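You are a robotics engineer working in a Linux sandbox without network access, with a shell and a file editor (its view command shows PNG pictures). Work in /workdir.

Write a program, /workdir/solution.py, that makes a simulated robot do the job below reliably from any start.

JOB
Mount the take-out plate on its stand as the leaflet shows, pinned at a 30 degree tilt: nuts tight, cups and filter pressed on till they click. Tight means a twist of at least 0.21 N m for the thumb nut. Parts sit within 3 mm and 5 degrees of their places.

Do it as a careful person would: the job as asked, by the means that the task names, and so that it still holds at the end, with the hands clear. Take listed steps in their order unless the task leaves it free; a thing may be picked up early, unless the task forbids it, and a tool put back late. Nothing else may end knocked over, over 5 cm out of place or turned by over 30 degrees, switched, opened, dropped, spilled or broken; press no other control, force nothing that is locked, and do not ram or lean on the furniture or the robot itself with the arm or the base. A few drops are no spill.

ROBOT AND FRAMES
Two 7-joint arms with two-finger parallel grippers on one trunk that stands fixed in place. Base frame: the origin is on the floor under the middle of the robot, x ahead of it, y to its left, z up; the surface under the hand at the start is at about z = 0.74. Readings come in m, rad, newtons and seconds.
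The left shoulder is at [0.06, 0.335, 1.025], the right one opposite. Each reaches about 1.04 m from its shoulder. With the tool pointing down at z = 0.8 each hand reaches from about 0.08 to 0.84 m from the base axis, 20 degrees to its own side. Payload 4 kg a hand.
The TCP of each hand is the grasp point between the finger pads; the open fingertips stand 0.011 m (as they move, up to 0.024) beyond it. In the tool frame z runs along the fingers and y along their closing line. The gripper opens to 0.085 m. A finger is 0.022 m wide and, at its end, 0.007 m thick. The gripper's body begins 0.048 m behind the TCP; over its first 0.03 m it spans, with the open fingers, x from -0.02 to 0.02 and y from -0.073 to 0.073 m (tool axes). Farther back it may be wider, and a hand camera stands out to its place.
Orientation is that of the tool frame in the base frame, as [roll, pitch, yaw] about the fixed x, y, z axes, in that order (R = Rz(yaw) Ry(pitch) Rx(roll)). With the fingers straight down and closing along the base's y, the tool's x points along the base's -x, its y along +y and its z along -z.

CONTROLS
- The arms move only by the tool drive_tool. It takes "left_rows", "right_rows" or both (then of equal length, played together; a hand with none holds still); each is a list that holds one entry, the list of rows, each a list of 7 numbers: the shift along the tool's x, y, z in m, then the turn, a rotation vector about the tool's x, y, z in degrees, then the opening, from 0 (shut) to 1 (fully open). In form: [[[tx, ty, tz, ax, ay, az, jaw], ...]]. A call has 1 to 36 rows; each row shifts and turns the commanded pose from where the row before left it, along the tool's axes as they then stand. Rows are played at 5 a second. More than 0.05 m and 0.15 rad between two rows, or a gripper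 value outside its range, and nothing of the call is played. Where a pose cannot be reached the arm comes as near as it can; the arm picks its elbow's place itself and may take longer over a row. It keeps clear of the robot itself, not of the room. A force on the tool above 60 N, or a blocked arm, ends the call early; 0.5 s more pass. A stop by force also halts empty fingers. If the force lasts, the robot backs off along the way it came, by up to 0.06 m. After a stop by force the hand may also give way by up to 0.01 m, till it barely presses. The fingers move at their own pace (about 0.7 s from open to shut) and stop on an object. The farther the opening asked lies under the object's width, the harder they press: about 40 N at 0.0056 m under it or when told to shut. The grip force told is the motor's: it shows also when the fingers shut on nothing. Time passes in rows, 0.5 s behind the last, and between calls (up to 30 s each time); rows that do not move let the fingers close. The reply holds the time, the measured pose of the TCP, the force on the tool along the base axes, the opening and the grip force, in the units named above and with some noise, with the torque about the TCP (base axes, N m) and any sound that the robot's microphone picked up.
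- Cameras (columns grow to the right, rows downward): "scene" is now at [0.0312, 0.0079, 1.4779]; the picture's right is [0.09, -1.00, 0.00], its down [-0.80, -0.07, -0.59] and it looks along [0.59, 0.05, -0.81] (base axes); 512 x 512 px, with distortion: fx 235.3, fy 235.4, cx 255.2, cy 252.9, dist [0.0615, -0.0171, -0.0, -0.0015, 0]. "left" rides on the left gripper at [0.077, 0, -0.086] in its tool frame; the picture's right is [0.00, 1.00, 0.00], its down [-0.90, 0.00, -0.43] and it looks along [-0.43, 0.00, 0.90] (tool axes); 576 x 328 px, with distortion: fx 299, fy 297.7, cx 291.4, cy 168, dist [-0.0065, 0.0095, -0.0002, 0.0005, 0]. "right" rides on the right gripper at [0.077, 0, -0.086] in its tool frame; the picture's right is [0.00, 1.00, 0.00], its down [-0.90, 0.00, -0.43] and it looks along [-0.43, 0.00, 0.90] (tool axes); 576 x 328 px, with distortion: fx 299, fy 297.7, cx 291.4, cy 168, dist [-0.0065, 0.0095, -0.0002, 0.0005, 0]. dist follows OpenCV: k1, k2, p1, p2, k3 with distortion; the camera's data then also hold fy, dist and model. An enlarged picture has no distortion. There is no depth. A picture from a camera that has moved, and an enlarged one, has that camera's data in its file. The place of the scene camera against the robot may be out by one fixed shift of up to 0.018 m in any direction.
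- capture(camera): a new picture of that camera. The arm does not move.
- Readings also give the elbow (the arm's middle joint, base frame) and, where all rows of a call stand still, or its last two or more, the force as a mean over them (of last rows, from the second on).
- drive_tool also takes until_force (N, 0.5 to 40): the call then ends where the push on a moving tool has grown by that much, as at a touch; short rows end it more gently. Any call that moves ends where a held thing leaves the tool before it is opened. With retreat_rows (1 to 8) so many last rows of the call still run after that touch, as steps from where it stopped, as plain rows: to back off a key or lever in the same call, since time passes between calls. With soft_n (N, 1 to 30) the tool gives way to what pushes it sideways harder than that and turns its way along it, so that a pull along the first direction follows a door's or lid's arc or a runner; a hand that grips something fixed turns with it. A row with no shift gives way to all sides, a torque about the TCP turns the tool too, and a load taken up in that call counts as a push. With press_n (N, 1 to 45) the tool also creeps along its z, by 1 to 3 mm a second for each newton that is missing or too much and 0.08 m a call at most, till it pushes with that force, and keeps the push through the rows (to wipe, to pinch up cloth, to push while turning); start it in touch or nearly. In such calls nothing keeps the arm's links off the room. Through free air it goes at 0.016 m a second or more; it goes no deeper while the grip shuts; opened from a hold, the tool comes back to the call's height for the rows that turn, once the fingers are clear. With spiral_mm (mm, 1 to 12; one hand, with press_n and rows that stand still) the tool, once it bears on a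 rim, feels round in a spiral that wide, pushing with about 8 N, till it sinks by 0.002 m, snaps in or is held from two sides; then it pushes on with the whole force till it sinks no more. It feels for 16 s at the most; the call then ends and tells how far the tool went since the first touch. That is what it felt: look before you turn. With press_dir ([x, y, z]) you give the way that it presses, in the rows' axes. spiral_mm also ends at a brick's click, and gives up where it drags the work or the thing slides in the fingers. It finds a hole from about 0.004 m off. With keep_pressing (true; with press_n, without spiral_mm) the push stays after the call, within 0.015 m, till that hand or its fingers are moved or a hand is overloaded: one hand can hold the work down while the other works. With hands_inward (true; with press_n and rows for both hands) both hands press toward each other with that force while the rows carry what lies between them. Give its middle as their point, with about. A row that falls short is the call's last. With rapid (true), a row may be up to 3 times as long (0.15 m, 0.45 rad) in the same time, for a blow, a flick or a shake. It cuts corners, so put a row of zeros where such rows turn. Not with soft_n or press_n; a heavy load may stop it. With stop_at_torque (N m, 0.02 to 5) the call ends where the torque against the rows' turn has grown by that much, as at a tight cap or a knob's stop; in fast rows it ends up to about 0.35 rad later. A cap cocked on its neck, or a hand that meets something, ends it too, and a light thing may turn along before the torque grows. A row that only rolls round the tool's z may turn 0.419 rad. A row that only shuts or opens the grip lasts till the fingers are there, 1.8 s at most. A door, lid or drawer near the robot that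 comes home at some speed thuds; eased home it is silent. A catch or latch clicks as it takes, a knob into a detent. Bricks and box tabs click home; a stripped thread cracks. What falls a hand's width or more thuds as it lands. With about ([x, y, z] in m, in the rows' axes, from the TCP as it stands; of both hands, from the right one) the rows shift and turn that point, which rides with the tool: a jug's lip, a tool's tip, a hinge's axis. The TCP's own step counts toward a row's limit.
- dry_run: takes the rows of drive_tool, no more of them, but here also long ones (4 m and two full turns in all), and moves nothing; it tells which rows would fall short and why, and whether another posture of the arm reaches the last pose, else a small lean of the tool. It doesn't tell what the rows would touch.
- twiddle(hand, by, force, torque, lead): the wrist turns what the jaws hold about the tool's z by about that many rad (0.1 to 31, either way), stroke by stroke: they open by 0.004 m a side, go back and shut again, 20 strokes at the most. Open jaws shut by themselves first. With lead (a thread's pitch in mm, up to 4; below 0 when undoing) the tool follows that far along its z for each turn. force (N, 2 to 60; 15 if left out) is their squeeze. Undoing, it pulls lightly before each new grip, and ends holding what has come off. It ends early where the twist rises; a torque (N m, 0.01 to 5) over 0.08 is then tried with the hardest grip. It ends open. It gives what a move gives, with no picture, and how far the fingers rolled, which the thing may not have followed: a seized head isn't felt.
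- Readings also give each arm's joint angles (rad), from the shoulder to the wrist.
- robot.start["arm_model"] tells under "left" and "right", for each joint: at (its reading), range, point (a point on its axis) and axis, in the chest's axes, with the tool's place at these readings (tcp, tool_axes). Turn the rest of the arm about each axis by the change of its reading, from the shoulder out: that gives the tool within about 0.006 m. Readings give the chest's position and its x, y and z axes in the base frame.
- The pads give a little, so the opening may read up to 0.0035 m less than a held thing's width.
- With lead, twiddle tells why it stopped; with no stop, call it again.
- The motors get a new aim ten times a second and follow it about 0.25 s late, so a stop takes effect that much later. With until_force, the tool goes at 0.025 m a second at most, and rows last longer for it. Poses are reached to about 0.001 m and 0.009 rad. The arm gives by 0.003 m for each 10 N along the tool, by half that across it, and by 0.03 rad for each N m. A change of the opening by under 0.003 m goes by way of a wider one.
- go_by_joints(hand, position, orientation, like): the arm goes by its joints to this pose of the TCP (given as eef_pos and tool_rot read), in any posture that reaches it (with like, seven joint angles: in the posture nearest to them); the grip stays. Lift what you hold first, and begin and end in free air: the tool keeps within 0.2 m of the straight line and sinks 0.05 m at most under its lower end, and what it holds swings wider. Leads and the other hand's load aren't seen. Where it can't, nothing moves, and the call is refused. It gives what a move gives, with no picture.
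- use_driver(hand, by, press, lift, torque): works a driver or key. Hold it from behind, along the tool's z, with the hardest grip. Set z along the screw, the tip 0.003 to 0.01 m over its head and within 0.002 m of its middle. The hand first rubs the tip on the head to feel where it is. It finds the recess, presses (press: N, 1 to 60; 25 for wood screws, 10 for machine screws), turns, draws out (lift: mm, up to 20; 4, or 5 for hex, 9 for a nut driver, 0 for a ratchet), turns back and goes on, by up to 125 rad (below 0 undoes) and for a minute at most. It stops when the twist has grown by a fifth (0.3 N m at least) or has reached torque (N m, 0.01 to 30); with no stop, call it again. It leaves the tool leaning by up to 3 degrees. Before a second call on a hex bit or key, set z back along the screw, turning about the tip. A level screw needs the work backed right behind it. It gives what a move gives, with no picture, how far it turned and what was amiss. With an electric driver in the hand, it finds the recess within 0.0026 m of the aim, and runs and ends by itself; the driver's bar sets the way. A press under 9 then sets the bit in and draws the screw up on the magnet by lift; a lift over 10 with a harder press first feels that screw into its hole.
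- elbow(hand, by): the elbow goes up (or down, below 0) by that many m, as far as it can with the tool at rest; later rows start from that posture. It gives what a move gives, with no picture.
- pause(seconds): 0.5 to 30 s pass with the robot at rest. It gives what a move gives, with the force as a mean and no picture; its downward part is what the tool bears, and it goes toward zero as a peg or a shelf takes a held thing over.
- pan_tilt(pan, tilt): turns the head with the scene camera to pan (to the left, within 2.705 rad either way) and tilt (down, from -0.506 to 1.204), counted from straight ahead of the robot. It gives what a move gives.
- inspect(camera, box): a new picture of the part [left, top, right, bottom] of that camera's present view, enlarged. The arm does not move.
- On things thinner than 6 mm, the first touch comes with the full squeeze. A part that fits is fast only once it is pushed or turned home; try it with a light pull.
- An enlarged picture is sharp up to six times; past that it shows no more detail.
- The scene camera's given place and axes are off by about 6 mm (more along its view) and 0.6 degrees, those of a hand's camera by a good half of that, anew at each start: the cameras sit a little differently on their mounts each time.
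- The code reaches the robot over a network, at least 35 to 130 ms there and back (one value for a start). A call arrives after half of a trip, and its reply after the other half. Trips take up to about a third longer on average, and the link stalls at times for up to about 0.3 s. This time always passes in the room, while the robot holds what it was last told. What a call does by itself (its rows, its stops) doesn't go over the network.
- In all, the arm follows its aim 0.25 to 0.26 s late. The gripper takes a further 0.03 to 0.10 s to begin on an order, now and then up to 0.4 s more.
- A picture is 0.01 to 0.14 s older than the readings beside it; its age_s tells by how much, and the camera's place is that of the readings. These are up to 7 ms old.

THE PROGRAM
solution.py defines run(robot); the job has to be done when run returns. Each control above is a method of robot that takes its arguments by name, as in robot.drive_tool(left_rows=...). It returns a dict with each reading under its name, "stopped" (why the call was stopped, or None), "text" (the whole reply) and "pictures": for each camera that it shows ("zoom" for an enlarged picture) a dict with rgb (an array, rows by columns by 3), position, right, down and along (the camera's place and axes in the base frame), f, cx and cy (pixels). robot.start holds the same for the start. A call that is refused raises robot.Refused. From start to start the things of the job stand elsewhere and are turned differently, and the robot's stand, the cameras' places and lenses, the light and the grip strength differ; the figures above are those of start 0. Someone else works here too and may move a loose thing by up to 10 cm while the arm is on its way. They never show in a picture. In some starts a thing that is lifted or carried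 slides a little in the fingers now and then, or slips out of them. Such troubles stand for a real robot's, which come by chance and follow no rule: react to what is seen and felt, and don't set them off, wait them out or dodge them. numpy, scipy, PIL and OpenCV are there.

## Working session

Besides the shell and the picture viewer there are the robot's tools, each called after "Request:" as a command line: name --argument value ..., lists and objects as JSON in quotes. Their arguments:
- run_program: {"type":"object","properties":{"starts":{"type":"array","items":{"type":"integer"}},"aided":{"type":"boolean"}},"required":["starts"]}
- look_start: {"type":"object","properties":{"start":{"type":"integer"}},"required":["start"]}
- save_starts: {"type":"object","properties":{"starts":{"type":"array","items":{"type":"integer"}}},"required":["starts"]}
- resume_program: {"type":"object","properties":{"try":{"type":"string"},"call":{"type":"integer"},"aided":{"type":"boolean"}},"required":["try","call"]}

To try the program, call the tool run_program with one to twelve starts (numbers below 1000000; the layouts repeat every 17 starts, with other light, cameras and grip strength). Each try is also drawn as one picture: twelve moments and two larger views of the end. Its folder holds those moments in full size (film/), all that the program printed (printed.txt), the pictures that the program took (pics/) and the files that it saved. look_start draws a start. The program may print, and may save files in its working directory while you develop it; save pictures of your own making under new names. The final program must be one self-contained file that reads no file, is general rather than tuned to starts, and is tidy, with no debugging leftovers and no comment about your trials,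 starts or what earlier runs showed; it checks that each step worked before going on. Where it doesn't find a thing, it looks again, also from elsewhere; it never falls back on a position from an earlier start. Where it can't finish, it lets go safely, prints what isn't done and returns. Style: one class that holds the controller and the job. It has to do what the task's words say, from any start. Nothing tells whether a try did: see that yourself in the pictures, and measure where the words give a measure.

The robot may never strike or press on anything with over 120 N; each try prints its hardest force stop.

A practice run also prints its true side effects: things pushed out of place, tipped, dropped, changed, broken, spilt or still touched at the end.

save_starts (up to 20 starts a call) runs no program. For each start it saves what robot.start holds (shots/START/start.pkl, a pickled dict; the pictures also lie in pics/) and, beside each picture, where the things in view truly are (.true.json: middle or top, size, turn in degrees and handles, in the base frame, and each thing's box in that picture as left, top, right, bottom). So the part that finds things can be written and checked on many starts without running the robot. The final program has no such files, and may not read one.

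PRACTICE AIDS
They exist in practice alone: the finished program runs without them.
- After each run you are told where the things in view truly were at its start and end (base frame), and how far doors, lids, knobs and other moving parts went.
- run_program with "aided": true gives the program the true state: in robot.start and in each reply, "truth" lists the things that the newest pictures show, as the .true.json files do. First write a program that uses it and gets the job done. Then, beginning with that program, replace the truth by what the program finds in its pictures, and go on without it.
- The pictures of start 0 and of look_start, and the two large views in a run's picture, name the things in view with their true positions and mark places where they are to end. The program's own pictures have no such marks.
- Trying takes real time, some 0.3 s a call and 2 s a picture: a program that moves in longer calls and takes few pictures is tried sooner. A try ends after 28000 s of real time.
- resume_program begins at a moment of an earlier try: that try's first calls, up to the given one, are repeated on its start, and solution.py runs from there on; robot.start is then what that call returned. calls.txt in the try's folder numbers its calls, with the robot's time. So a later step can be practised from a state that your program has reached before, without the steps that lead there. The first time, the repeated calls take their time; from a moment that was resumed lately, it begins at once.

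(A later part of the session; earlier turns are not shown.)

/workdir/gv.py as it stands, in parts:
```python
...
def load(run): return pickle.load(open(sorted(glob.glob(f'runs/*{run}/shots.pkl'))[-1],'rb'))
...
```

```bash
cd /workdir && cat dev.py mk.sh lg.sh ed.py t_plan.py; cat rec.py lab.py
```

```text
import pickle, time, os, traceback
np.set_printoptions(precision=1, suppress=True, linewidth=200)
TRUE = {"index pin": "index pin", "thumb nut": "thumb nut", "dowel": "locating dowel", "filter": "vacuum filter", "cup": "bellows cup", "plate": "take-out plate"}
class Spy:
    def __init__(s, robot): s.r, s.start, s.Refused, s.n, s.truth = robot, robot.start, robot.Refused, 0, []
    def __getattr__(s, name):
        def call(**a):
            s.n += 1; r = getattr(s.r, name)(**a)
            if r.get('truth'): s.truth = r['truth']
            return r
        return call
def ddd(a, b):
    s = to_step(inv(a) @ b); return np.r_[s[:3], np.degrees(s[3:])]
class Dev(Job):
    def __init__(s, robot):
        s.log = open('log.txt', 'w'); s.rec = open('rec.pkl', 'wb'); s.steps = 0; s.skip = 0; s.t0 = time.time()
        if 'arm_model' in robot.start and not RESUME: super().__init__(Spy(robot))
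        else:
            d = pickle.load(open(RESUME, 'rb')); s.__dict__.update(d); s.robot = Spy(robot); s.robot.n = d['n']; s.skip = d['steps']; s.steps = 0
            s.done = [x for x in SEATS if x.name in [y.name for y in s.done]]
            for x in s.sightings: x.kind = [k for k in KINDS if k.name == x.kind.name][0]
    def say(s, *a): print(f"#{s.robot.n} {s.state['time']:.0f}s", *a, file=s.log, flush=True)
    def command(s, c, **a):
        try: r = super().command(c, **a)
        except RuntimeError as e: s.say('  .', c, 'REFUSED', e, s.angles(), np.array(a.get('like', [])), 1e3 * np.array(a.get('position', []))); raise
        extra = [l[:110] for l in s.state['text'].split('\n') if not l.startswith(('time', 'left', 'right', 'chest', 'head', 'truth'))]
        s.say('  .', c[:5], s.hand[0], s.tool()[:3, 3], 'F', np.array(s.state[s.hand + '_ft_force']), 'gap', round(s.gap(), 1), {k: v for k, v in a.items() if k in ('until_force', 'press_n', 'spiral_mm')} or '', extra or '')
        return r
    def develop(s, picture):
        v = super().develop(picture)
        pic = {k: x for k, x in picture.items() if k != 'rgb'}; pic['png'] = cv2.imencode('.png', picture['rgb'])[1]
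        v.raw = dict(pic=pic, tool=s.tool(), gap=s.gap(), camera=v.camera, tone=s.tones.get(s.hand), hand=s.hand, n=s.robot.n, truth=s.robot.truth)
        return v
    def note(s, tag, **k):
        if 'pose' in k:
            kind = k['kind']; mid = (0, 0, 11 if kind is PLATE else kind.length / 2); c = carry(k['pose'], mid)
            T = [t for t in s.robot.truth if t['name'] == TRUE[kind.name]]; out = ''
            if T:
                t = min(T, key=lambda t: norm(np.array(t['centre']) * 1e3 - c)); k['true'] = t; R = s.tool()[:3, :3] if tag == 'hold' else np.eye(3)
                out = f"err {(c - np.array(t['centre']) * 1e3) @ R} truetilt {t['tilt']}"
                if 'prior' in k: out += f" priorerr {(carry(k['prior'], mid) - np.array(t['centre']) * 1e3) @ R}"
            s.say(tag, kind.name, 'S', carry(inv(s.stand), c), f"tilt {angle_between(k['pose'][:3, 2], UP):.1f} score {k['score']:.2f}", f"moved {ddd(k['prior'], k['pose'])}" if 'prior' in k else '', out, k.get('more', ''))
            pickle.dump(dict(k, tag=tag, kind=kind.name, views=[v.raw for v in k['views']], fixtures=s.fixtures(), stand=s.stand), s.rec); s.rec.flush()
        elif tag == 'plan':
            p = k['plan']; s.say('plan', p.hand, 'final' if p.goal.final else f'rest {carry(inv(s.stand), p.target[:3, 3])} up {p.target[2, 2]:.0f}', np.array([q.cost for q in k['plans']]), 'lean', round(angle_between(p.grip[:3, 2], -UP)), 'part in tool', inv(p.grip)[:3, 3])
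        elif tag == 'in': s.say('in', ddd(k['home'], s.tool()), 'clicked' if s.clicked else '')
        else: s.say(tag, {a: np.round(b, 2) for a, b in k.items()}, [t.get('now') for t in s.robot.truth if 'cradle' in t['name']])
    def persist(s, step, *a):
        s.steps += 1
        if s.steps <= s.skip: return
        if s.steps > STOP and step.__name__ != 'park': return
        s.say('STEP', s.steps, step.__name__, [getattr(x, 'name', x) for x in a], f'real {time.time() - s.t0:.0f} cpu {time.process_time():.0f}')
        pickle.dump(dict({k: v for k, v in s.__dict__.items() if k not in ('robot', 'log', 'rec', 't0')}, n=s.robot.n, steps=s.steps - 1), open(f'state{s.steps}.pkl', 'wb'))
        def logged(*a):
            try: return step(*a)
            except RuntimeError as e: s.say('SETBACK', e); raise
        r = super().persist(logged, *a)
        if step.__name__ in ('calibrate', 'find_stand'): s.say('stand', ddd(np.eye(4), s.stand), [(np.array(t['pivot']) * 1e3) for t in s.robot.truth if 'cradle' in t['name']], len(s.sightings))
        return r
def run(robot):
    d = Dev(robot)
    try: d.run()
    except Exception: d.say('CRASH', traceback.format_exc()); raise
    d.say('END', f'real {time.time() - d.t0:.0f} cpu {time.process_time():.0f}')
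#!/bin/bash
# mk.sh dev [STOP] [RESUME] | final
cd /workdir
if [ "$1" = dev ]; then (cat src/*.py dev.py; echo "STOP=${2:-99}"; echo "RESUME='$3'"; echo "$4") > solution.py
else cat src/*.py | grep -v "self.note(" | python -c "
import sys;print(sys.stdin.read().replace('\n    def note(self, *a, **k):\n        pass\n',''),end='')" > solution.py; fi
python -c "import solution" && wc -l solution.py
#!/bin/bash
# lg.sh run from to [all]
f=$(ls -d /workdir/runs/*$1 | tail -1)/log.txt
awk -v a=$2 -v b=$3 '{n=substr($1,2)+0} n>=a && n<=b' $f | if [ -z "$4" ]; then grep -v "s   \. "; else cat; fi | sed -e 's/the force on the tool changed.*/FORCE/' -e 's/; the commanded pose.*//' -e 's/  */ /g' -e 's/\[ /[/g' -e 's/ \]/]/g' -e 's/np.float64//g' -e 's/ (\(left\|right\) hand)//' | cut -c1-190
import glob
def rep(old,new,count=1):
    hits=[f for f in sorted(glob.glob('/workdir/src/*.py')) if old in open(f).read()]
    assert len(hits)==1 or (count==0 and hits),(hits,old[:80])
    for f in hits:
        s=open(f).read(); assert count==0 or s.count(old)==count,(s.count(old),old[:80]); open(f,'w').write(s.replace(old,new))
def fn(name,new):
    """replace a whole function or method"""
    import re
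    for f in sorted(glob.glob('/workdir/src/*.py')):
        s=open(f).read(); m=re.search(r'^( *)def '+name+r'\(.*\n(?:(?:\1 +.*)?\n)*',s,re.M)
        if m:
            t=m.group(0); tail=t[len(t.rstrip('\n')):]
            open(f,'w').write(s[:m.start()]+(new.strip('\n')+tail if new.strip() else '')+s[m.end():]); return
    raise KeyError(name)
import glob,pickle,time,sys
exec(''.join(open(f).read() for f in sorted(glob.glob('src/*.py'))))
from gv import load
np.set_printoptions(precision=1,suppress=True,linewidth=170)
K={'index pin':PIN,'thumb nut':NUT,'locating dowel':DOWEL,'vacuum filter':FILTER,'bellows cup':CUP,'take-out plate':PLATE}
for k in map(int,sys.argv[1:]):
    D=load(f'01[01]_start{k}'); j=Job(SimpleNamespace(start=D['start'])); j.stand=D['stand']; j.tilt=30; j.mounts=dict.fromkeys(HANDS,CAMERA_MOUNT)
    j.state=D['shots'][0]['state']
    t=[t for t in D['things'] if t['name']=='leaflet'][0]; j.leaflet=shift(t['centre'][0]*1e3,t['centre'][1]*1e3,740)@turn(Z,t['yaw']+90)@shift(-96)
    P=carry(j.stand,CELLS); j.bare[:]=(distance(P+5*UP,j.fixtures())>0)&(CELLS[...,0]>-215)
    for t in D['things']:
        if t['name'] in K or t['name'] in('cup board','plate rest','dowel holder'): j.bare[norm(P[...,:2]-np.array(t['centre'][:2])*1e3,axis=-1)<max(t['size'])*550]=0
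    left=[t for t in D['things'] if t['name'] in K]; print('layout',k)
    for seat in SEATS:
        T=[t for t in left if K[t['name']] is seat.kind]
        if not T: j.done.append(seat); continue
        t=T[0]; left.remove(t); kind=seat.kind; c=np.array(t['centre'])*1e3
        if kind is PLATE: pose=shift(*c)@turn(Z,t['yaw']+90)@shift(z=-11)
        else: pose=shift(*c)@turn(Z,t['yaw']+90)@turn(Y,t['tilt'])@shift(z=-kind.length/2)
        part=SimpleNamespace(kind=kind,pose=pose,frames=[],sighting=SimpleNamespace()); t0=time.time()
        try: p=j.plan(part,seat)
        except RuntimeError as e: print(seat.name,e); j.done.append(seat); continue
        tl=inv(cradle_on(j.stand,30))@p.target@p.grip
        print(f'  {seat.name:18}',t['tilt'],p.hand,round(p.cost,1),'lean',round(angle_between(p.grip[:3,2],-UP)),inv(p.grip)[:3,3],'' if p.goal.final else f'rest {carry(inv(j.stand),p.target[:3,3])} {p.target[2,2]:.0f}',f'{time.time()-t0:.1f}s'); j.done.append(seat)
from lab import *
KN={k.name:k for k in KINDS}
def recs(run):
    f=open(sorted(glob.glob(f'runs/*{run}/rec.pkl'))[-1],'rb')
    while True:
        try: yield pickle.load(f)
        except Exception: return
def rv(raw,fix=None):
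    p=dict(raw['pic']); p['rgb']=cv2.imdecode(p['png'],1); v=make_view(p,raw['camera'],finger_solids(raw['tool'],raw['gap'])); v.raw=raw
    if raw['tone'] is not None: sort_colours(v,raw['tone'],fix[1:] if fix else [])
    return v
if __name__=='__main__':
    # rec.py run tag kind [n from] [n to]
    ims=[]; a=sys.argv; lo=int(a[4]) if len(a)>4 else 0; hi=int(a[5]) if len(a)>5 else 1e9
    for run in a[1].split(','):
      for r in recs(run):
        if r['tag'] in a[2].split(',') and (a[3]=='all' or r['kind'].split()[-1] in a[3].split(',')) and lo<=r['views'][-1]['n']<=hi:
            for raw in r['views']:
                k=KN[r['kind']]; im=draw(rv(raw),k,r['pose'],140 if k is PLATE else 32,200); cv2.putText(im,f"{raw['n']} {r['tag']} {r['score']:.2f}",(3,12),0,0.4,(0,255,0),1); ims.append(im)
    mont(ims[:24],'v/a.png',6)
import glob,pickle,time,sys
exec(''.join(open(f).read() for f in sorted(glob.glob('src/[a-d]_*.py'))))
from mont import mont
from gv import load
np.set_printoptions(precision=2,suppress=True,linewidth=170)
def rd(r,h): return placed(1000*np.array(r[h+'_eef_pos']),Rotation.from_euler('xyz',r[h+'_tool_rot']))
def sv(s,mount=None):
    p=s['pic']
    if s['cam']=='scene': return make_view(p,placed(1000*np.array(p['position']),Rotation.from_matrix(np.column_stack([p['right'],p['down'],p['along']]))),[])
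    T=rd(s['state'],s['cam']); b=finger_solids(T,1000*s['state'][s['cam']+'_finger_gap'])
    v=make_view(p,T@(CAMERA_MOUNT if mount is None else mount[s['cam']]),b); v.tool=T; return v
def dd(a,b):
    s=to_step(inv(a)@b); return np.r_[s[:3],np.degrees(s[3:])]
def bgr(v): return np.ascontiguousarray(v.rgb[...,::-1].astype(np.uint8))
RUNS=[0,1,2,4,7,8,9,10,11,12,13,14,16]
def world(k,D):
    t=[t for t in D['things'] if t['name']=='leaflet'][0]; L=shift(t['centre'][0]*1e3,t['centre'][1]*1e3,740)@turn(Z,t['yaw']+90)@shift(-96)
    return stand_solids(D['stand'],0)[1:]+[block(L@LEAFLET_LEAN,(-8,-218,-5),(12,218,310))]
COL=dict(table=(120,140,150),grey=(255,255,255),black=(255,0,255),brass=(0,200,255),blue=(255,80,0),red=(0,0,255))
def labels(v):
    im=bgr(v)//4
    for n,m in v.colours.items(): im[m]=COL.get(n,(0,255,0))
    return im

def tones(D,M):
    return {h:table_tone([sv(s,M) for s in D['shots'] if s['name']=='calib' and s['cam']==h],D['stand']) for h in HANDS if h in M}
def draw(v,kind,P,half=45,size=240,solids=()):
    c=project(v,carry(P,(0,0,kind.length/2))); r=half*pixels_per_mm(v,P[:3,3]); k=size/2/r
    A=np.array([[k,0,size/2-k*c[0]],[0,k,size/2-k*c[1]]]); im=cv2.warpAffine(bgr(v),A,(size,size),flags=cv2.INTER_CUBIC)
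    e=in_sight(v,seen_from(P,partial(part_outline,kind),v.camera[:3,3]),solids)
    for p in project(v,e[:,:3]): cv2.circle(im,tuple(np.int32(np.round(A@np.r_[p,1]))),0,(0,255,255))
    return im
```

```bash
cd /workdir; ls runs; cat truths.py; cat gv.py mont.py
```

```text
002_start1
003_start0
004_start0
005_start0
006_start0
007_start0
008_start0
009_start0
009_start17
009_start34
010_start11
010_start14
011_start0
011_start1
011_start10
011_start12
011_start13
011_start16
011_start2
011_start4
011_start5
011_start7
011_start8
011_start9
012_start0
012_start1
012_start11
012_start5
013_start0
013_start1
013_start11
013_start2
013_start5
013_start7
import json,sys
def truth(s):
    seen={}
    for c in ['scene','left','right']:
        d=json.load(open(f'shots/{s}/pics/000_{c}.true.json'))
        for t in d['things']:
            seen[(t['name'],tuple(t.get('centre',t.get('top'))))]=t
    return sorted(seen.values(), key=lambda t:t['name'])
if __name__=='__main__':
  for s in range(17):
    print('---',s)
    for t in truth(s):
        if 'moves' in t: print('  ',t['name'],t['centre'],t['handles'],t['axis'],t['pivot'],t['now'])
        else: print('  ',t['name'],t['centre'],t['yaw'],t['tilt'], t['size'] if t['name'] not in ('bellows cup','thumb nut','locating dowel','index pin','vacuum filter','take-out plate','plate rest') else '')
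import pickle,sys,cv2,glob,numpy as np
from mont import mont
def load(run): return pickle.load(open(sorted(glob.glob(f'runs/*{run}/shots.pkl'))[-1],'rb'))
if __name__=='__main__':
    S=load(sys.argv[1])['shots']; cols=int(sys.argv[2]); sc=float(sys.argv[3]); ims=[]
    for k,s in enumerate(S):
        if s['name'] in sys.argv[4:] or str(k) in sys.argv[4:]:
            im=np.ascontiguousarray(s['pic']['rgb'][...,::-1]); cv2.putText(im,f"{k} {s['name']}",(3,14),0,0.5,(0,255,255),1); ims.append(im)
    mont(ims,'v/a.png',cols,sc)
import sys,cv2,numpy as np
def mont(files,out,cols=2,scale=1.0):
    ims=[cv2.imread(f) if isinstance(f,str) else f for f in files]
    ims=[cv2.resize(i,None,fx=scale,fy=scale,interpolation=cv2.INTER_CUBIC if scale>1 else cv2.INTER_AREA) for i in ims]
    h=max(i.shape[0] for i in ims);w=max(i.shape[1] for i in ims)
    rows=(len(ims)+cols-1)//cols
    M=np.zeros((rows*h,cols*w,3),np.uint8)
    for k,i in enumerate(ims): M[k//cols*h:k//cols*h+i.shape[0],k%cols*w:k%cols*w+i.shape[1]]=i
    cv2.imwrite(out,M)
if __name__=='__main__':
    mont(sys.argv[4:],sys.argv[1],int(sys.argv[2]),float(sys.argv[3]))
```

View /workdir/start0/pics/000_scene.png

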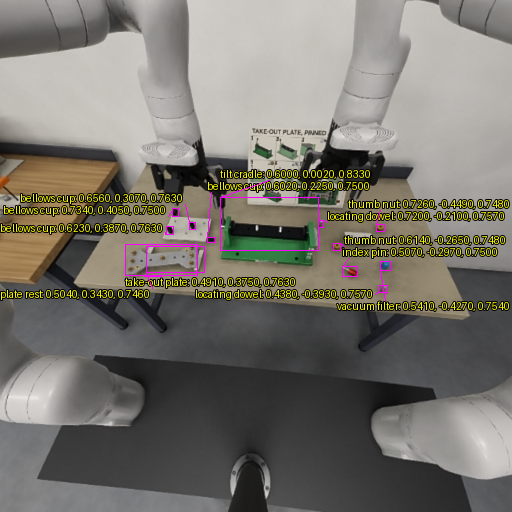

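```bash
cd /workdir && grep -n -B3 "left the tool" runs/01[23]_*/log.txt | sed -e 's/  */ /g' | cut -c1-200; ls runs/013_start0; cat runs/013_start0/printed.txt | head -20
```

```text
runs/012_start1/log.txt-342-#342 988s . drive r [ 447. -444.4 770. ] F [ 0. 0.2 -0.2] gap 31.8 {'until_force': 6} ["right joints allow a turn about the tool's z of: [6.283, -1.745]"]
runs/012_start1/log.txt-343-#343 989s . drive r [ 446.8 -444.4 771. ] F [-0.3 -0.1 1.8] gap 22.0 ["right joints allow a turn about the tool's z of: [6.283, -1.745]"]
runs/012_start1/log.txt-344-#344 991s . drive r [ 445.3 -444.1 840.8] F [-0.3 -0.2 0.3] gap 22.0 ["right joints allow a turn about the tool's z of: [6.283, -1.745]"]
runs/012_start1/log.txt:345:#345 994s . go_by r [ 511.8 -252.1 935.4] F [-0.4 0.7 -0.2] gap 0.1 ['heard: thud, thud, thud', 'stopped (right hand): the held thing left the tool; the commanded pose is n
runs/012_start1/log.txt:346:#345 994s SETBACK the arm did not arrive (stopped (right hand): the held thing left the tool; the commanded pose is now the measured one)
--
runs/013_start11/log.txt-157-#165 382s . drive l [496.1 301.1 771.9] F [ 0.2 0. -0.8] gap 63.7 {'until_force': 6} 
runs/013_start11/log.txt-158-#166 383s . drive l [495.9 301. 772. ] F [ 0.5 0. -0.7] gap 54.2 
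runs/013_start11/log.txt-159-#167 386s . drive l [494.8 302. 841.7] F [ 0.9 0.4 -4.7] gap 54.2 
runs/013_start11/log.txt:160:#168 388s . drive l [458.8 302.8 997. ] F [ 0. -0.2 0.5] gap 0.0 ['stopped in row 8 (left hand): the held thing left the tool; the commanded pose is now the measured one']
runs/013_start11/log.txt:161:#168 388s SETBACK the arm did not arrive (stopped in row 8 (left hand): the held thing left the tool; the commanded pose is now the measured one)
--
runs/013_start11/log.txt-291-#292 979s . drive r [456.1 -84.8 786.4] F [-0.5 0.6 0.2] gap 23.7 {'until_force': 6} 
runs/013_start11/log.txt-292-#293 980s . drive r [456.1 -84.8 786.6] F [0.4 0.1 0.6] gap 13.9 
runs/013_start11/log.txt-293-#294 982s . drive r [454.3 -86.5 857.1] F [ 0.4 -0.5 -0.2] gap 11.2 
runs/013_start11/log.txt:294:#295 983s . drive r [456.2 -85.3 856.4] F [ 0.1 0.2 -0.4] gap 0.0 ['stopped in row 2 (right hand): the held thing left the tool; the commanded pose is now the measured one
runs/013_start11/log.txt:295:#295 983s SETBACK the arm did not arrive (stopped in row 2 (right hand): the held thing left the tool; the commanded pose is now the measured one)
calls.txt
film
film.png
log.txt
pics
printed.txt
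rec.pkl
solution.py
state1.pkl
state10.pkl
state11.pkl
state12.pkl
state13.pkl
state14.pkl
state2.pkl
state3.pkl
state4.pkl
state5.pkl
state6.pkl
state7.pkl
state8.pkl
state9.pkl
Setback: the cradle stands at 32 degrees.
Setback: no loose plate is to be seen.
Setback: no loose plate is to be seen.
Setback: the rear left cup did not go home.
Setback: the rear left cup did not go home.
Setback: something is in the way of the cup.
Setback: something is in the way of the cup.
Setback: something is in the way of the cup.
Setback: something is in the way of the cup.
Giving up: there were too many setbacks.
Setback: something is in the way of the cup.
Setback: something is in the way of the cup.
Setback: something is in the way of the cup.
Setback: something is in the way of the cup.
Setback: something is in the way of the cup.
Setback: something is in the way of the cup.
Not done: rear left cup, front left cup, middle right cup, rear right cup, front right cup.
```

```bash
cd /workdir && ./lg.sh 013_start2 0 110 all | tail -75
```

```text
#32 88s . drive r [589.4 -372.8 938.7] F [0.9 -0.3 -1.8] gap 23.5 {'until_force': 25} ['heard: click']
#33 89s . drive r [589.4 -372.8 938.7] F [-0.8 0.5 -0.7] gap 29.2 
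#34 90s . go_by r [555.5 -388.2 998.] F [0.3 0. -0.7] gap 29.2 
#35 94s . go_by r [456.9 -439.3 980.3] F [0.1 -0.9 0.2] gap 29.2 
#36 95s . drive r [457. -439.2 979.3] F [-0.6 -0.2 0.2] gap 85.2 
#38 100s . go_by r [429.8 -548. 979.4] F [1. 0. 0.4] gap 85.2 
#39 100s tilt {'tilt': (30.5), 'share': (0.65)} [30.0]
#39 100s STEP 5 mount ['index pin'] real 92 cpu 6
#40 105s . go_by r [323.4 -590. 890.3] F [-0.3 0.1 -0.1] gap 85.2 
#43 114s . go_by r [318. -604.6 890.5] F [-0.5 0.3 -0.3] gap 85.2 
#45 114s examine index pin S [-46.5 -201.6 10.6] tilt 92.0 score 0.95 err [0. -0.8 1.2] truetilt 90 
#45 114s plan right final [4.3 inf] lean 75 part in tool [-41.7 0. 30.4]
#46 116s . drive r [318.1 -604.5 890.5] F [-0.4 -0.4 -0.7] gap 29.6 
#47 126s . go_by r [289.1 -635.6 839.2] F [0. 0.7 0.6] gap 29.6 
#48 126s again index pin S [-46.4 -200.8 10.6] tilt 92.0 score 0.82 moved [0. 0.3 -0.8 0.3 -0. 0.] err [0.7 -0.4 1.2] truetilt 90 priorerr [0. -0.8 1.2] 
#49 128s . drive r [297.3 -626.8 803.5] F [-0.2 0.3 -0.8] gap 29.6 
#50 130s . drive r [304.6 -619.7 768.7] F [-0.3 -0.1 0.5] gap 29.6 {'until_force': 6} 
#51 131s . drive r [304.6 -619.8 768.9] F [0.2 -0.1 0.4] gap 20.0 
#52 133s . drive r [289.1 -635.2 839.1] F [0.5 -0.3 -1.] gap 20.0 
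#53 141s . drive r [272.3 -733. 1157.6] F [-0.1 0.7 -0.8] gap 20.0 ['the right forearm leant on something, up to 22 N', 'stops so far: 1', 'stopped in row 35: the arm was blocked
#53 141s SETBACK the arm did not arrive (stopped in row 35: the arm was blocked
#54 149s . drive r [304.7 -618.5 839.7] F [-0.1 0.5 0.] gap 20.0 ['the right forearm leant on something, up to 6 N', 'stops so far: 1']
#55 150s . go_by r [304.5 -619.3 839.5] F [0.4 0.4 -0.7] gap 20.0 ['stops so far: 1']
#56 150s hold index pin S [-46.4 -198.8 79.4] tilt 90.9 score 0.55 moved [2.5 0.1 -1.5 0. -1.2 -0.] err [-1.7 -0.7 1.6] truetilt 90 priorerr [-0.8 -0.7 -0.7] 
#57 153s . drive r [303.9 -620.1 773.5] F [-0.1 -0.6 -0.6] gap 20.0 {'until_force': 4} ['stops so far: 1']
#58 155s . drive r [304.1 -620.2 770.2] F [0.7 0.6 0.7] gap 20.0 {'until_force': 4} ['stops so far: 1', 'stopped in row 6: FORCE
#59 156s . drive r [304.1 -620.2 770.2] F [0.1 -0.4 -1.] gap 25.8 ['stops so far: 1']
#60 157s . go_by r [304.4 -620.4 840.3] F [0.4 -0.6 -0.2] gap 25.8 ['stops so far: 1']
#61 162s . go_by r [296.7 -612.2 858.1] F [0.5 0. -0.2] gap 25.8 ['stops so far: 1']
#62 164s . drive r [296.8 -612.4 858.2] F [0.1 0.2 0.3] gap 85.4 ['stops so far: 1']
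#65 169s . go_by r [302. -607.2 937.9] F [-0.2 0.5 0.3] gap 85.4 ['stops so far: 1']
#66 174s . go_by r [311. -614.1 891.] F [0.8 0.4 -0.1] gap 85.4 ['stops so far: 1']
#68 174s examine index pin S [-45.4 -202.6 9.4] tilt 90.0 score 0.86 err [0. -0.3 0.] truetilt 90 
#68 174s plan right final [4.7 inf] lean 75 part in tool [-41.7 -0. 30.4]
#69 176s . drive r [310.2 -614.1 891.] F [-0.2 -0.3 0.] gap 30.4 ['stops so far: 1']
#70 182s . go_by r [290.3 -633.2 838.8] F [-0.5 -0.2 0.6] gap 30.4 ['stops so far: 1']
#71 182s again index pin S [-45.8 -201.9 9.4] tilt 89.9 score 1.03 moved [0. -1.2 -0.7 -1.7 -0. -0.] err [0.2 0.4 0.] truetilt 90 priorerr [0. -0.3 0.] 
#72 184s . drive r [297.4 -626.3 803.7] F [0.2 0.6 -0.2] gap 30.4 ['stops so far: 1']
#73 186s . drive r [303.8 -620.5 768.7] F [-0.9 -0.2 0.4] gap 30.4 {'until_force': 6} ['stops so far: 1']
#74 187s . drive r [303.8 -620.6 768.9] F [0.6 0.3 0.1] gap 20.0 ['stops so far: 1']
#75 189s . drive r [290.6 -633.7 839.9] F [0.7 -0.1 -0.4] gap 20.0 ['stops so far: 1']
#76 197s . drive r [274.3 -737.3 1156.9] F [-0.4 -0.7 0.] gap 20.0 ['the right forearm leant on something, up to 44 N', 'hardest press of base, trunk or arm so far: 34 N', 'stops so far: 2',
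#76 197s SETBACK the arm did not arrive (stopped in row 35: the arm was blocked (forearm on something outside)
#77 205s . drive r [300.7 -624.2 853.3] F [-0.5 -0.2 0.2] gap 20.0 ['the right forearm leant on something, up to 11 N', 'hardest press of base, trunk or arm so far: 34 N', 'stops so far: 2']
#78 206s . drive r [302.5 -620.6 837.1] F [0.5 0.4 -0.2] gap 20.0 ['hardest press of base, trunk or arm so far: 34 N', 'stops so far: 2']
#79 207s . go_by r [304.1 -620.4 839.2] F [0. -0.2 0.4] gap 20.0 ['hardest press of base, trunk or arm so far: 34 N', 'stops so far: 2']
#80 207s hold index pin S [-45.8 -202.8 78.9] tilt 89.3 score 0.54 moved [1.1 0.2 1.2 0.1 -0.6 -0.] err [-1.1 -0.5 -3.3] truetilt 82 priorerr [-2.5 -0.4 -3.8] 
#81 210s . drive r [303.9 -619.8 774.5] F [-0.8 0.3 1.6] gap 20.0 {'until_force': 4} ['hardest press of base, trunk or arm so far: 34 N', 'stops so far: 2']
#82 211s . drive r [303.9 -620.3 774.5] F [-0.5 0. 0.7] gap 20.0 {'until_force': 4} ['hardest press of base, trunk or arm so far: 34 N', 'stops so far: 2', 'stopped in row 3: FORCE
#83 212s . drive r [303.9 -620.3 774.5] F [-0.2 -0.6 0.] gap 25.9 ['hardest press of base, trunk or arm so far: 34 N', 'stops so far: 2']
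#84 214s . go_by r [304.2 -620. 844.3] F [0.6 -0.7 0.6] gap 25.9 ['hardest press of base, trunk or arm so far: 34 N', 'stops so far: 2']
#85 218s . go_by r [296.5 -613.5 857.8] F [0.7 -0.6 0.] gap 25.9 ['hardest press of base, trunk or arm so far: 34 N', 'stops so far: 2']
#86 220s . drive r [296.5 -613.5 857.8] F [-0.8 -0.5 0.3] gap 85.3 ['hardest press of base, trunk or arm so far: 34 N', 'stops so far: 2']
#89 226s . go_by r [311.5 -608.3 935.7] F [0.6 -0.2 -0.6] gap 85.3 ['hardest press of base, trunk or arm so far: 34 N', 'stops so far: 2']
#90 232s . go_by r [318.4 -619.9 888.8] F [-0.6 -0.3 0.] gap 85.3 ['hardest press of base, trunk or arm so far: 34 N', 'stops so far: 2']
#92 232s examine index pin S [-45.3 -204.9 9.4] tilt 90.1 score 0.85 err [0.5 -1. 0.] truetilt 90 
#92 232s plan right final [5.1 inf] lean 75 part in tool [-37.7 -0. 30.4]
#93 235s . drive r [318.4 -619.9 888.9] F [0.5 -0.4 0.4] gap 29.6 ['hardest press of base, trunk or arm so far: 34 N', 'stops so far: 2']
#94 244s . go_by r [291. -632.2 839.3] F [0.7 0.3 -0.9] gap 29.6 ['hardest press of base, trunk or arm so far: 34 N', 'stops so far: 2']
#95 244s again index pin S [-45.8 -204.3 9.4] tilt 90.1 score 1.02 moved [0. -1.8 -0.6 -2.7 -0. 0.] err [0.5 -0.2 0.] truetilt 90 priorerr [0.5 -1. 0.] 
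#96 245s . drive r [299.1 -625.6 805.] F [0.3 0.6 1.1] gap 29.6 ['hardest press of base, trunk or arm so far: 34 N', 'stops so far: 2']
#97 248s . drive r [304.8 -618.9 770.] F [0.6 -0.2 -1.1] gap 29.6 {'until_force': 6} ['hardest press of base, trunk or arm so far: 34 N', 'stops so far: 2']
#98 249s . drive r [304.8 -619. 770.] F [-0.3 -0.1 -0.8] gap 20.0 ['hardest press of base, trunk or arm so far: 34 N', 'stops so far: 2']
#99 251s . drive r [291.3 -631.4 840.2] F [-0.5 -0.1 -0.9] gap 20.0 ['hardest press of base, trunk or arm so far: 34 N', 'stops so far: 2']
#100 251s . drive_tool REFUSED the robot refused a move (row 35 steps farther than a row can; nothing moved) [-1. 0.5 0.1 2. -0.4 0.8 -0.9] [] []
#100 251s SETBACK the robot refused a move (row 35 steps farther than a row can; nothing moved)
#101 252s . drive r [304.9 -619. 840.4] F [0.4 -0.2 -0.3] gap 20.0 ['hardest press of base, trunk or arm so far: 34 N', 'stops so far: 2']
#102 253s . go_by r [304.6 -619. 840.3] F [-0.9 0.9 -0.7] gap 20.0 ['hardest press of base, trunk or arm so far: 34 N', 'stops so far: 2']
#103 253s hold index pin S [-46.3 -203. 78.6] tilt 89.8 score 0.60 moved [1.4 0.1 -1.4 0. -0.4 0.] err [-1.2 -0.1 1.2] truetilt 90 priorerr [-0.2 0. -0.3] 
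#104 257s . drive r [305. -618.7 774.1] F [-1.3 0.3 -0.2] gap 20.0 {'until_force': 4} ['hardest press of base, trunk or arm so far: 34 N', 'stops so far: 2']
#105 259s . drive r [305.3 -619.3 770.2] F [1. -0.2 0.6] gap 20.0 {'until_force': 4} ['hardest press of base, trunk or arm so far: 34 N', 'stops so far: 2', 'stopped in row 8: FORCE
#106 260s . drive r [305.3 -619.3 770.1] F [-0.5 0.6 0.1] gap 26.0 ['hardest press of base, trunk or arm so far: 34 N', 'stops so far: 2']
#107 261s . go_by r [305.9 -619.6 840.5] F [-0.5 1. -0.9] gap 26.0 ['hardest press of base, trunk or arm so far: 34 N', 'stops so far: 2']
#108 264s . go_by r [325.1 -633.6 855.8] F [0.8 0.2 -0.2] gap 26.0 ['hardest press of base, trunk or arm so far: 34 N', 'stops so far: 2']
#109 265s . drive r [324.9 -633.6 855.8] F [0.2 0.1 -0.3] gap 85.2 ['hardest press of base, trunk or arm so far: 34 N', 'stops so far: 2']
```

```bash
cd /workdir && ls runs/013_start2 runs/013_start2/film; sed -n 50,56p runs/013_start2/calls.txt | cut -c1-300; grep "^#53 \|^#76 " runs/013_start2/log.txt | cut -c1-600; python - <<'E'
import pickle
d=pickle.load(open('/workdir/shots/0/start.pkl','rb'))
print(d.keys()); print(d['arm_model']['left']); print(d['text'][:1500])
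E
```

```text
runs/013_start2:
calls.txt
film
film.png
log.txt
pics
printed.txt
rec.pkl
solution.py
state1.pkl
state2.pkl
state3.pkl
state4.pkl
state5.pkl
state6.pkl

runs/013_start2/film:
00_0s.png
01_20s.png
02_52s.png
03_76s.png
04_95s.png
05_126s.png
06_157s.png
07_197s.png
08_244s.png
09_291s.png
10_363s.png
11_425s.png
50 130.3 s drive_tool
51 131.3 s drive_tool
52 133.3 s drive_tool
53 141.0 s drive_tool
54 148.8 s drive_tool
55 149.6 s go_by_joints
56 149.7 s inspect
#53 141s   . drive r [ 272.3 -733.  1157.6] F [-0.1  0.7 -0.8] gap 20.0  ['the right forearm leant on something, up to 22 N', 'stops so far: 1', 'stopped in row 35 (right hand): the arm was blocked; the commanded pose is now the measured one']
#53 141s SETBACK the arm did not arrive (stopped in row 35 (right hand): the arm was blocked; the commanded pose is now the measured one)
#76 197s   . drive r [ 274.3 -737.3 1156.9] F [-0.4 -0.7  0. ] gap 20.0  ['the right forearm leant on something, up to 44 N', 'hardest press of base, trunk or arm so far: 34 N', 'stops so far: 2', 'stopped in row 35 (right hand): the arm was blocked (forearm on something outside); the commanded pose is now ']
#76 197s SETBACK the arm did not arrive (stopped in row 35 (right hand): the arm was blocked (forearm on something outside); the commanded pose is now the measured one)
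dict_keys(['stopped', 'text', 'time', 'left_eef_pos', 'left_tool_rot', 'left_ft_force', 'left_wrist_torque', 'left_finger_gap', 'left_gripper_force', 'left_joint angles', 'left_elbow', 'right_eef_pos', 'right_tool_rot', 'right_ft_force', 'right_wrist_torque', 'right_finger_gap', 'right_gripper_force', 'right_joint angles', 'right_elbow', 'chest position', 'chest axes', 'head pan, tilt', 'pictures', 'arm_model'])
{'at': [-0.02356, 0.26058, -0.58556, 1.41354, 0.14329, 1.51006, 2.58658], 'range': [[-3.05433, 3.05433], [-2.19911, 2.19911], [-3.05433, 3.05433], [0.03491, 2.53073], [-3.05433, 3.05433], [-2.04204, 2.04204], [-3.05433, 3.05433]], 'point': [[0.06, 0.33, -0.1284], [0.0599, 0.3354, 0.0], [0.1139, 0.343, 0.2033], [0.1648, 0.3389, 0.4075], [0.3384, 0.2239, 0.3957], [0.4281, 0.168, 0.3893], [0.428, 0.1679, 0.2218]], 'axis': [[0.0, 0.0, -1.0], [-0.0236, 0.9997, 0.0], [0.2576, 0.0061, 0.9662], [0.5142, 0.8458, -0.1424], [0.8483, -0.526, -0.0607], [0.5269, 0.8499, 0.0001], [0.0001, 0.0001, -1.0]], 'slides': [False, False, False, False, False, False, False], 'tcp': [0.4281, 0.1679, 0.0798], 'tool_axes': [[-1.0, 0.0001, -0.0001], [0.0001, 1.0, 0.0001], [0.0001, 0.0001, -1.0]]}
time: 0.0
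left_eef_pos: [0.428, 0.1679, 1.1045]
left_tool_rot: [3.142, 0.0, -3.142]
left_ft_force: [-0.3, -0.2, -0.2]
left_wrist_torque: [0.02, 0.03, 0.0]
left_finger_gap: 0.0849
left_gripper_force: 0.1
left_joint angles: [-0.024, 0.26, -0.586, 1.414, 0.143, 1.51, 2.587]
left_elbow: [0.167, 0.3402, 1.4342]
right_eef_pos: [0.4421, -0.1262, 1.1372]
right_tool_rot: [-3.142, 0.0, -3.142]
right_ft_force: [0.3, -0.2, -0.3]
right_wrist_torque: [0.01, 0.02, 0.0]
right_finger_gap: 0.0852
right_gripper_force: 0.0
right_joint angles: [0.223, 0.314, -0.396, 1.215, 0.12, 1.635, 2.548]
right_elbow: [0.1843, -0.3087, 1.4256]
chest position: [0.0, 0.0001, 1.0247]
chest axes: [[1.0, 0.0, 0.0], [0.0, 1.0, 0.0], [0.0, 0.0, 1.0]]
head pan, tilt: [0.091, 0.937]
```

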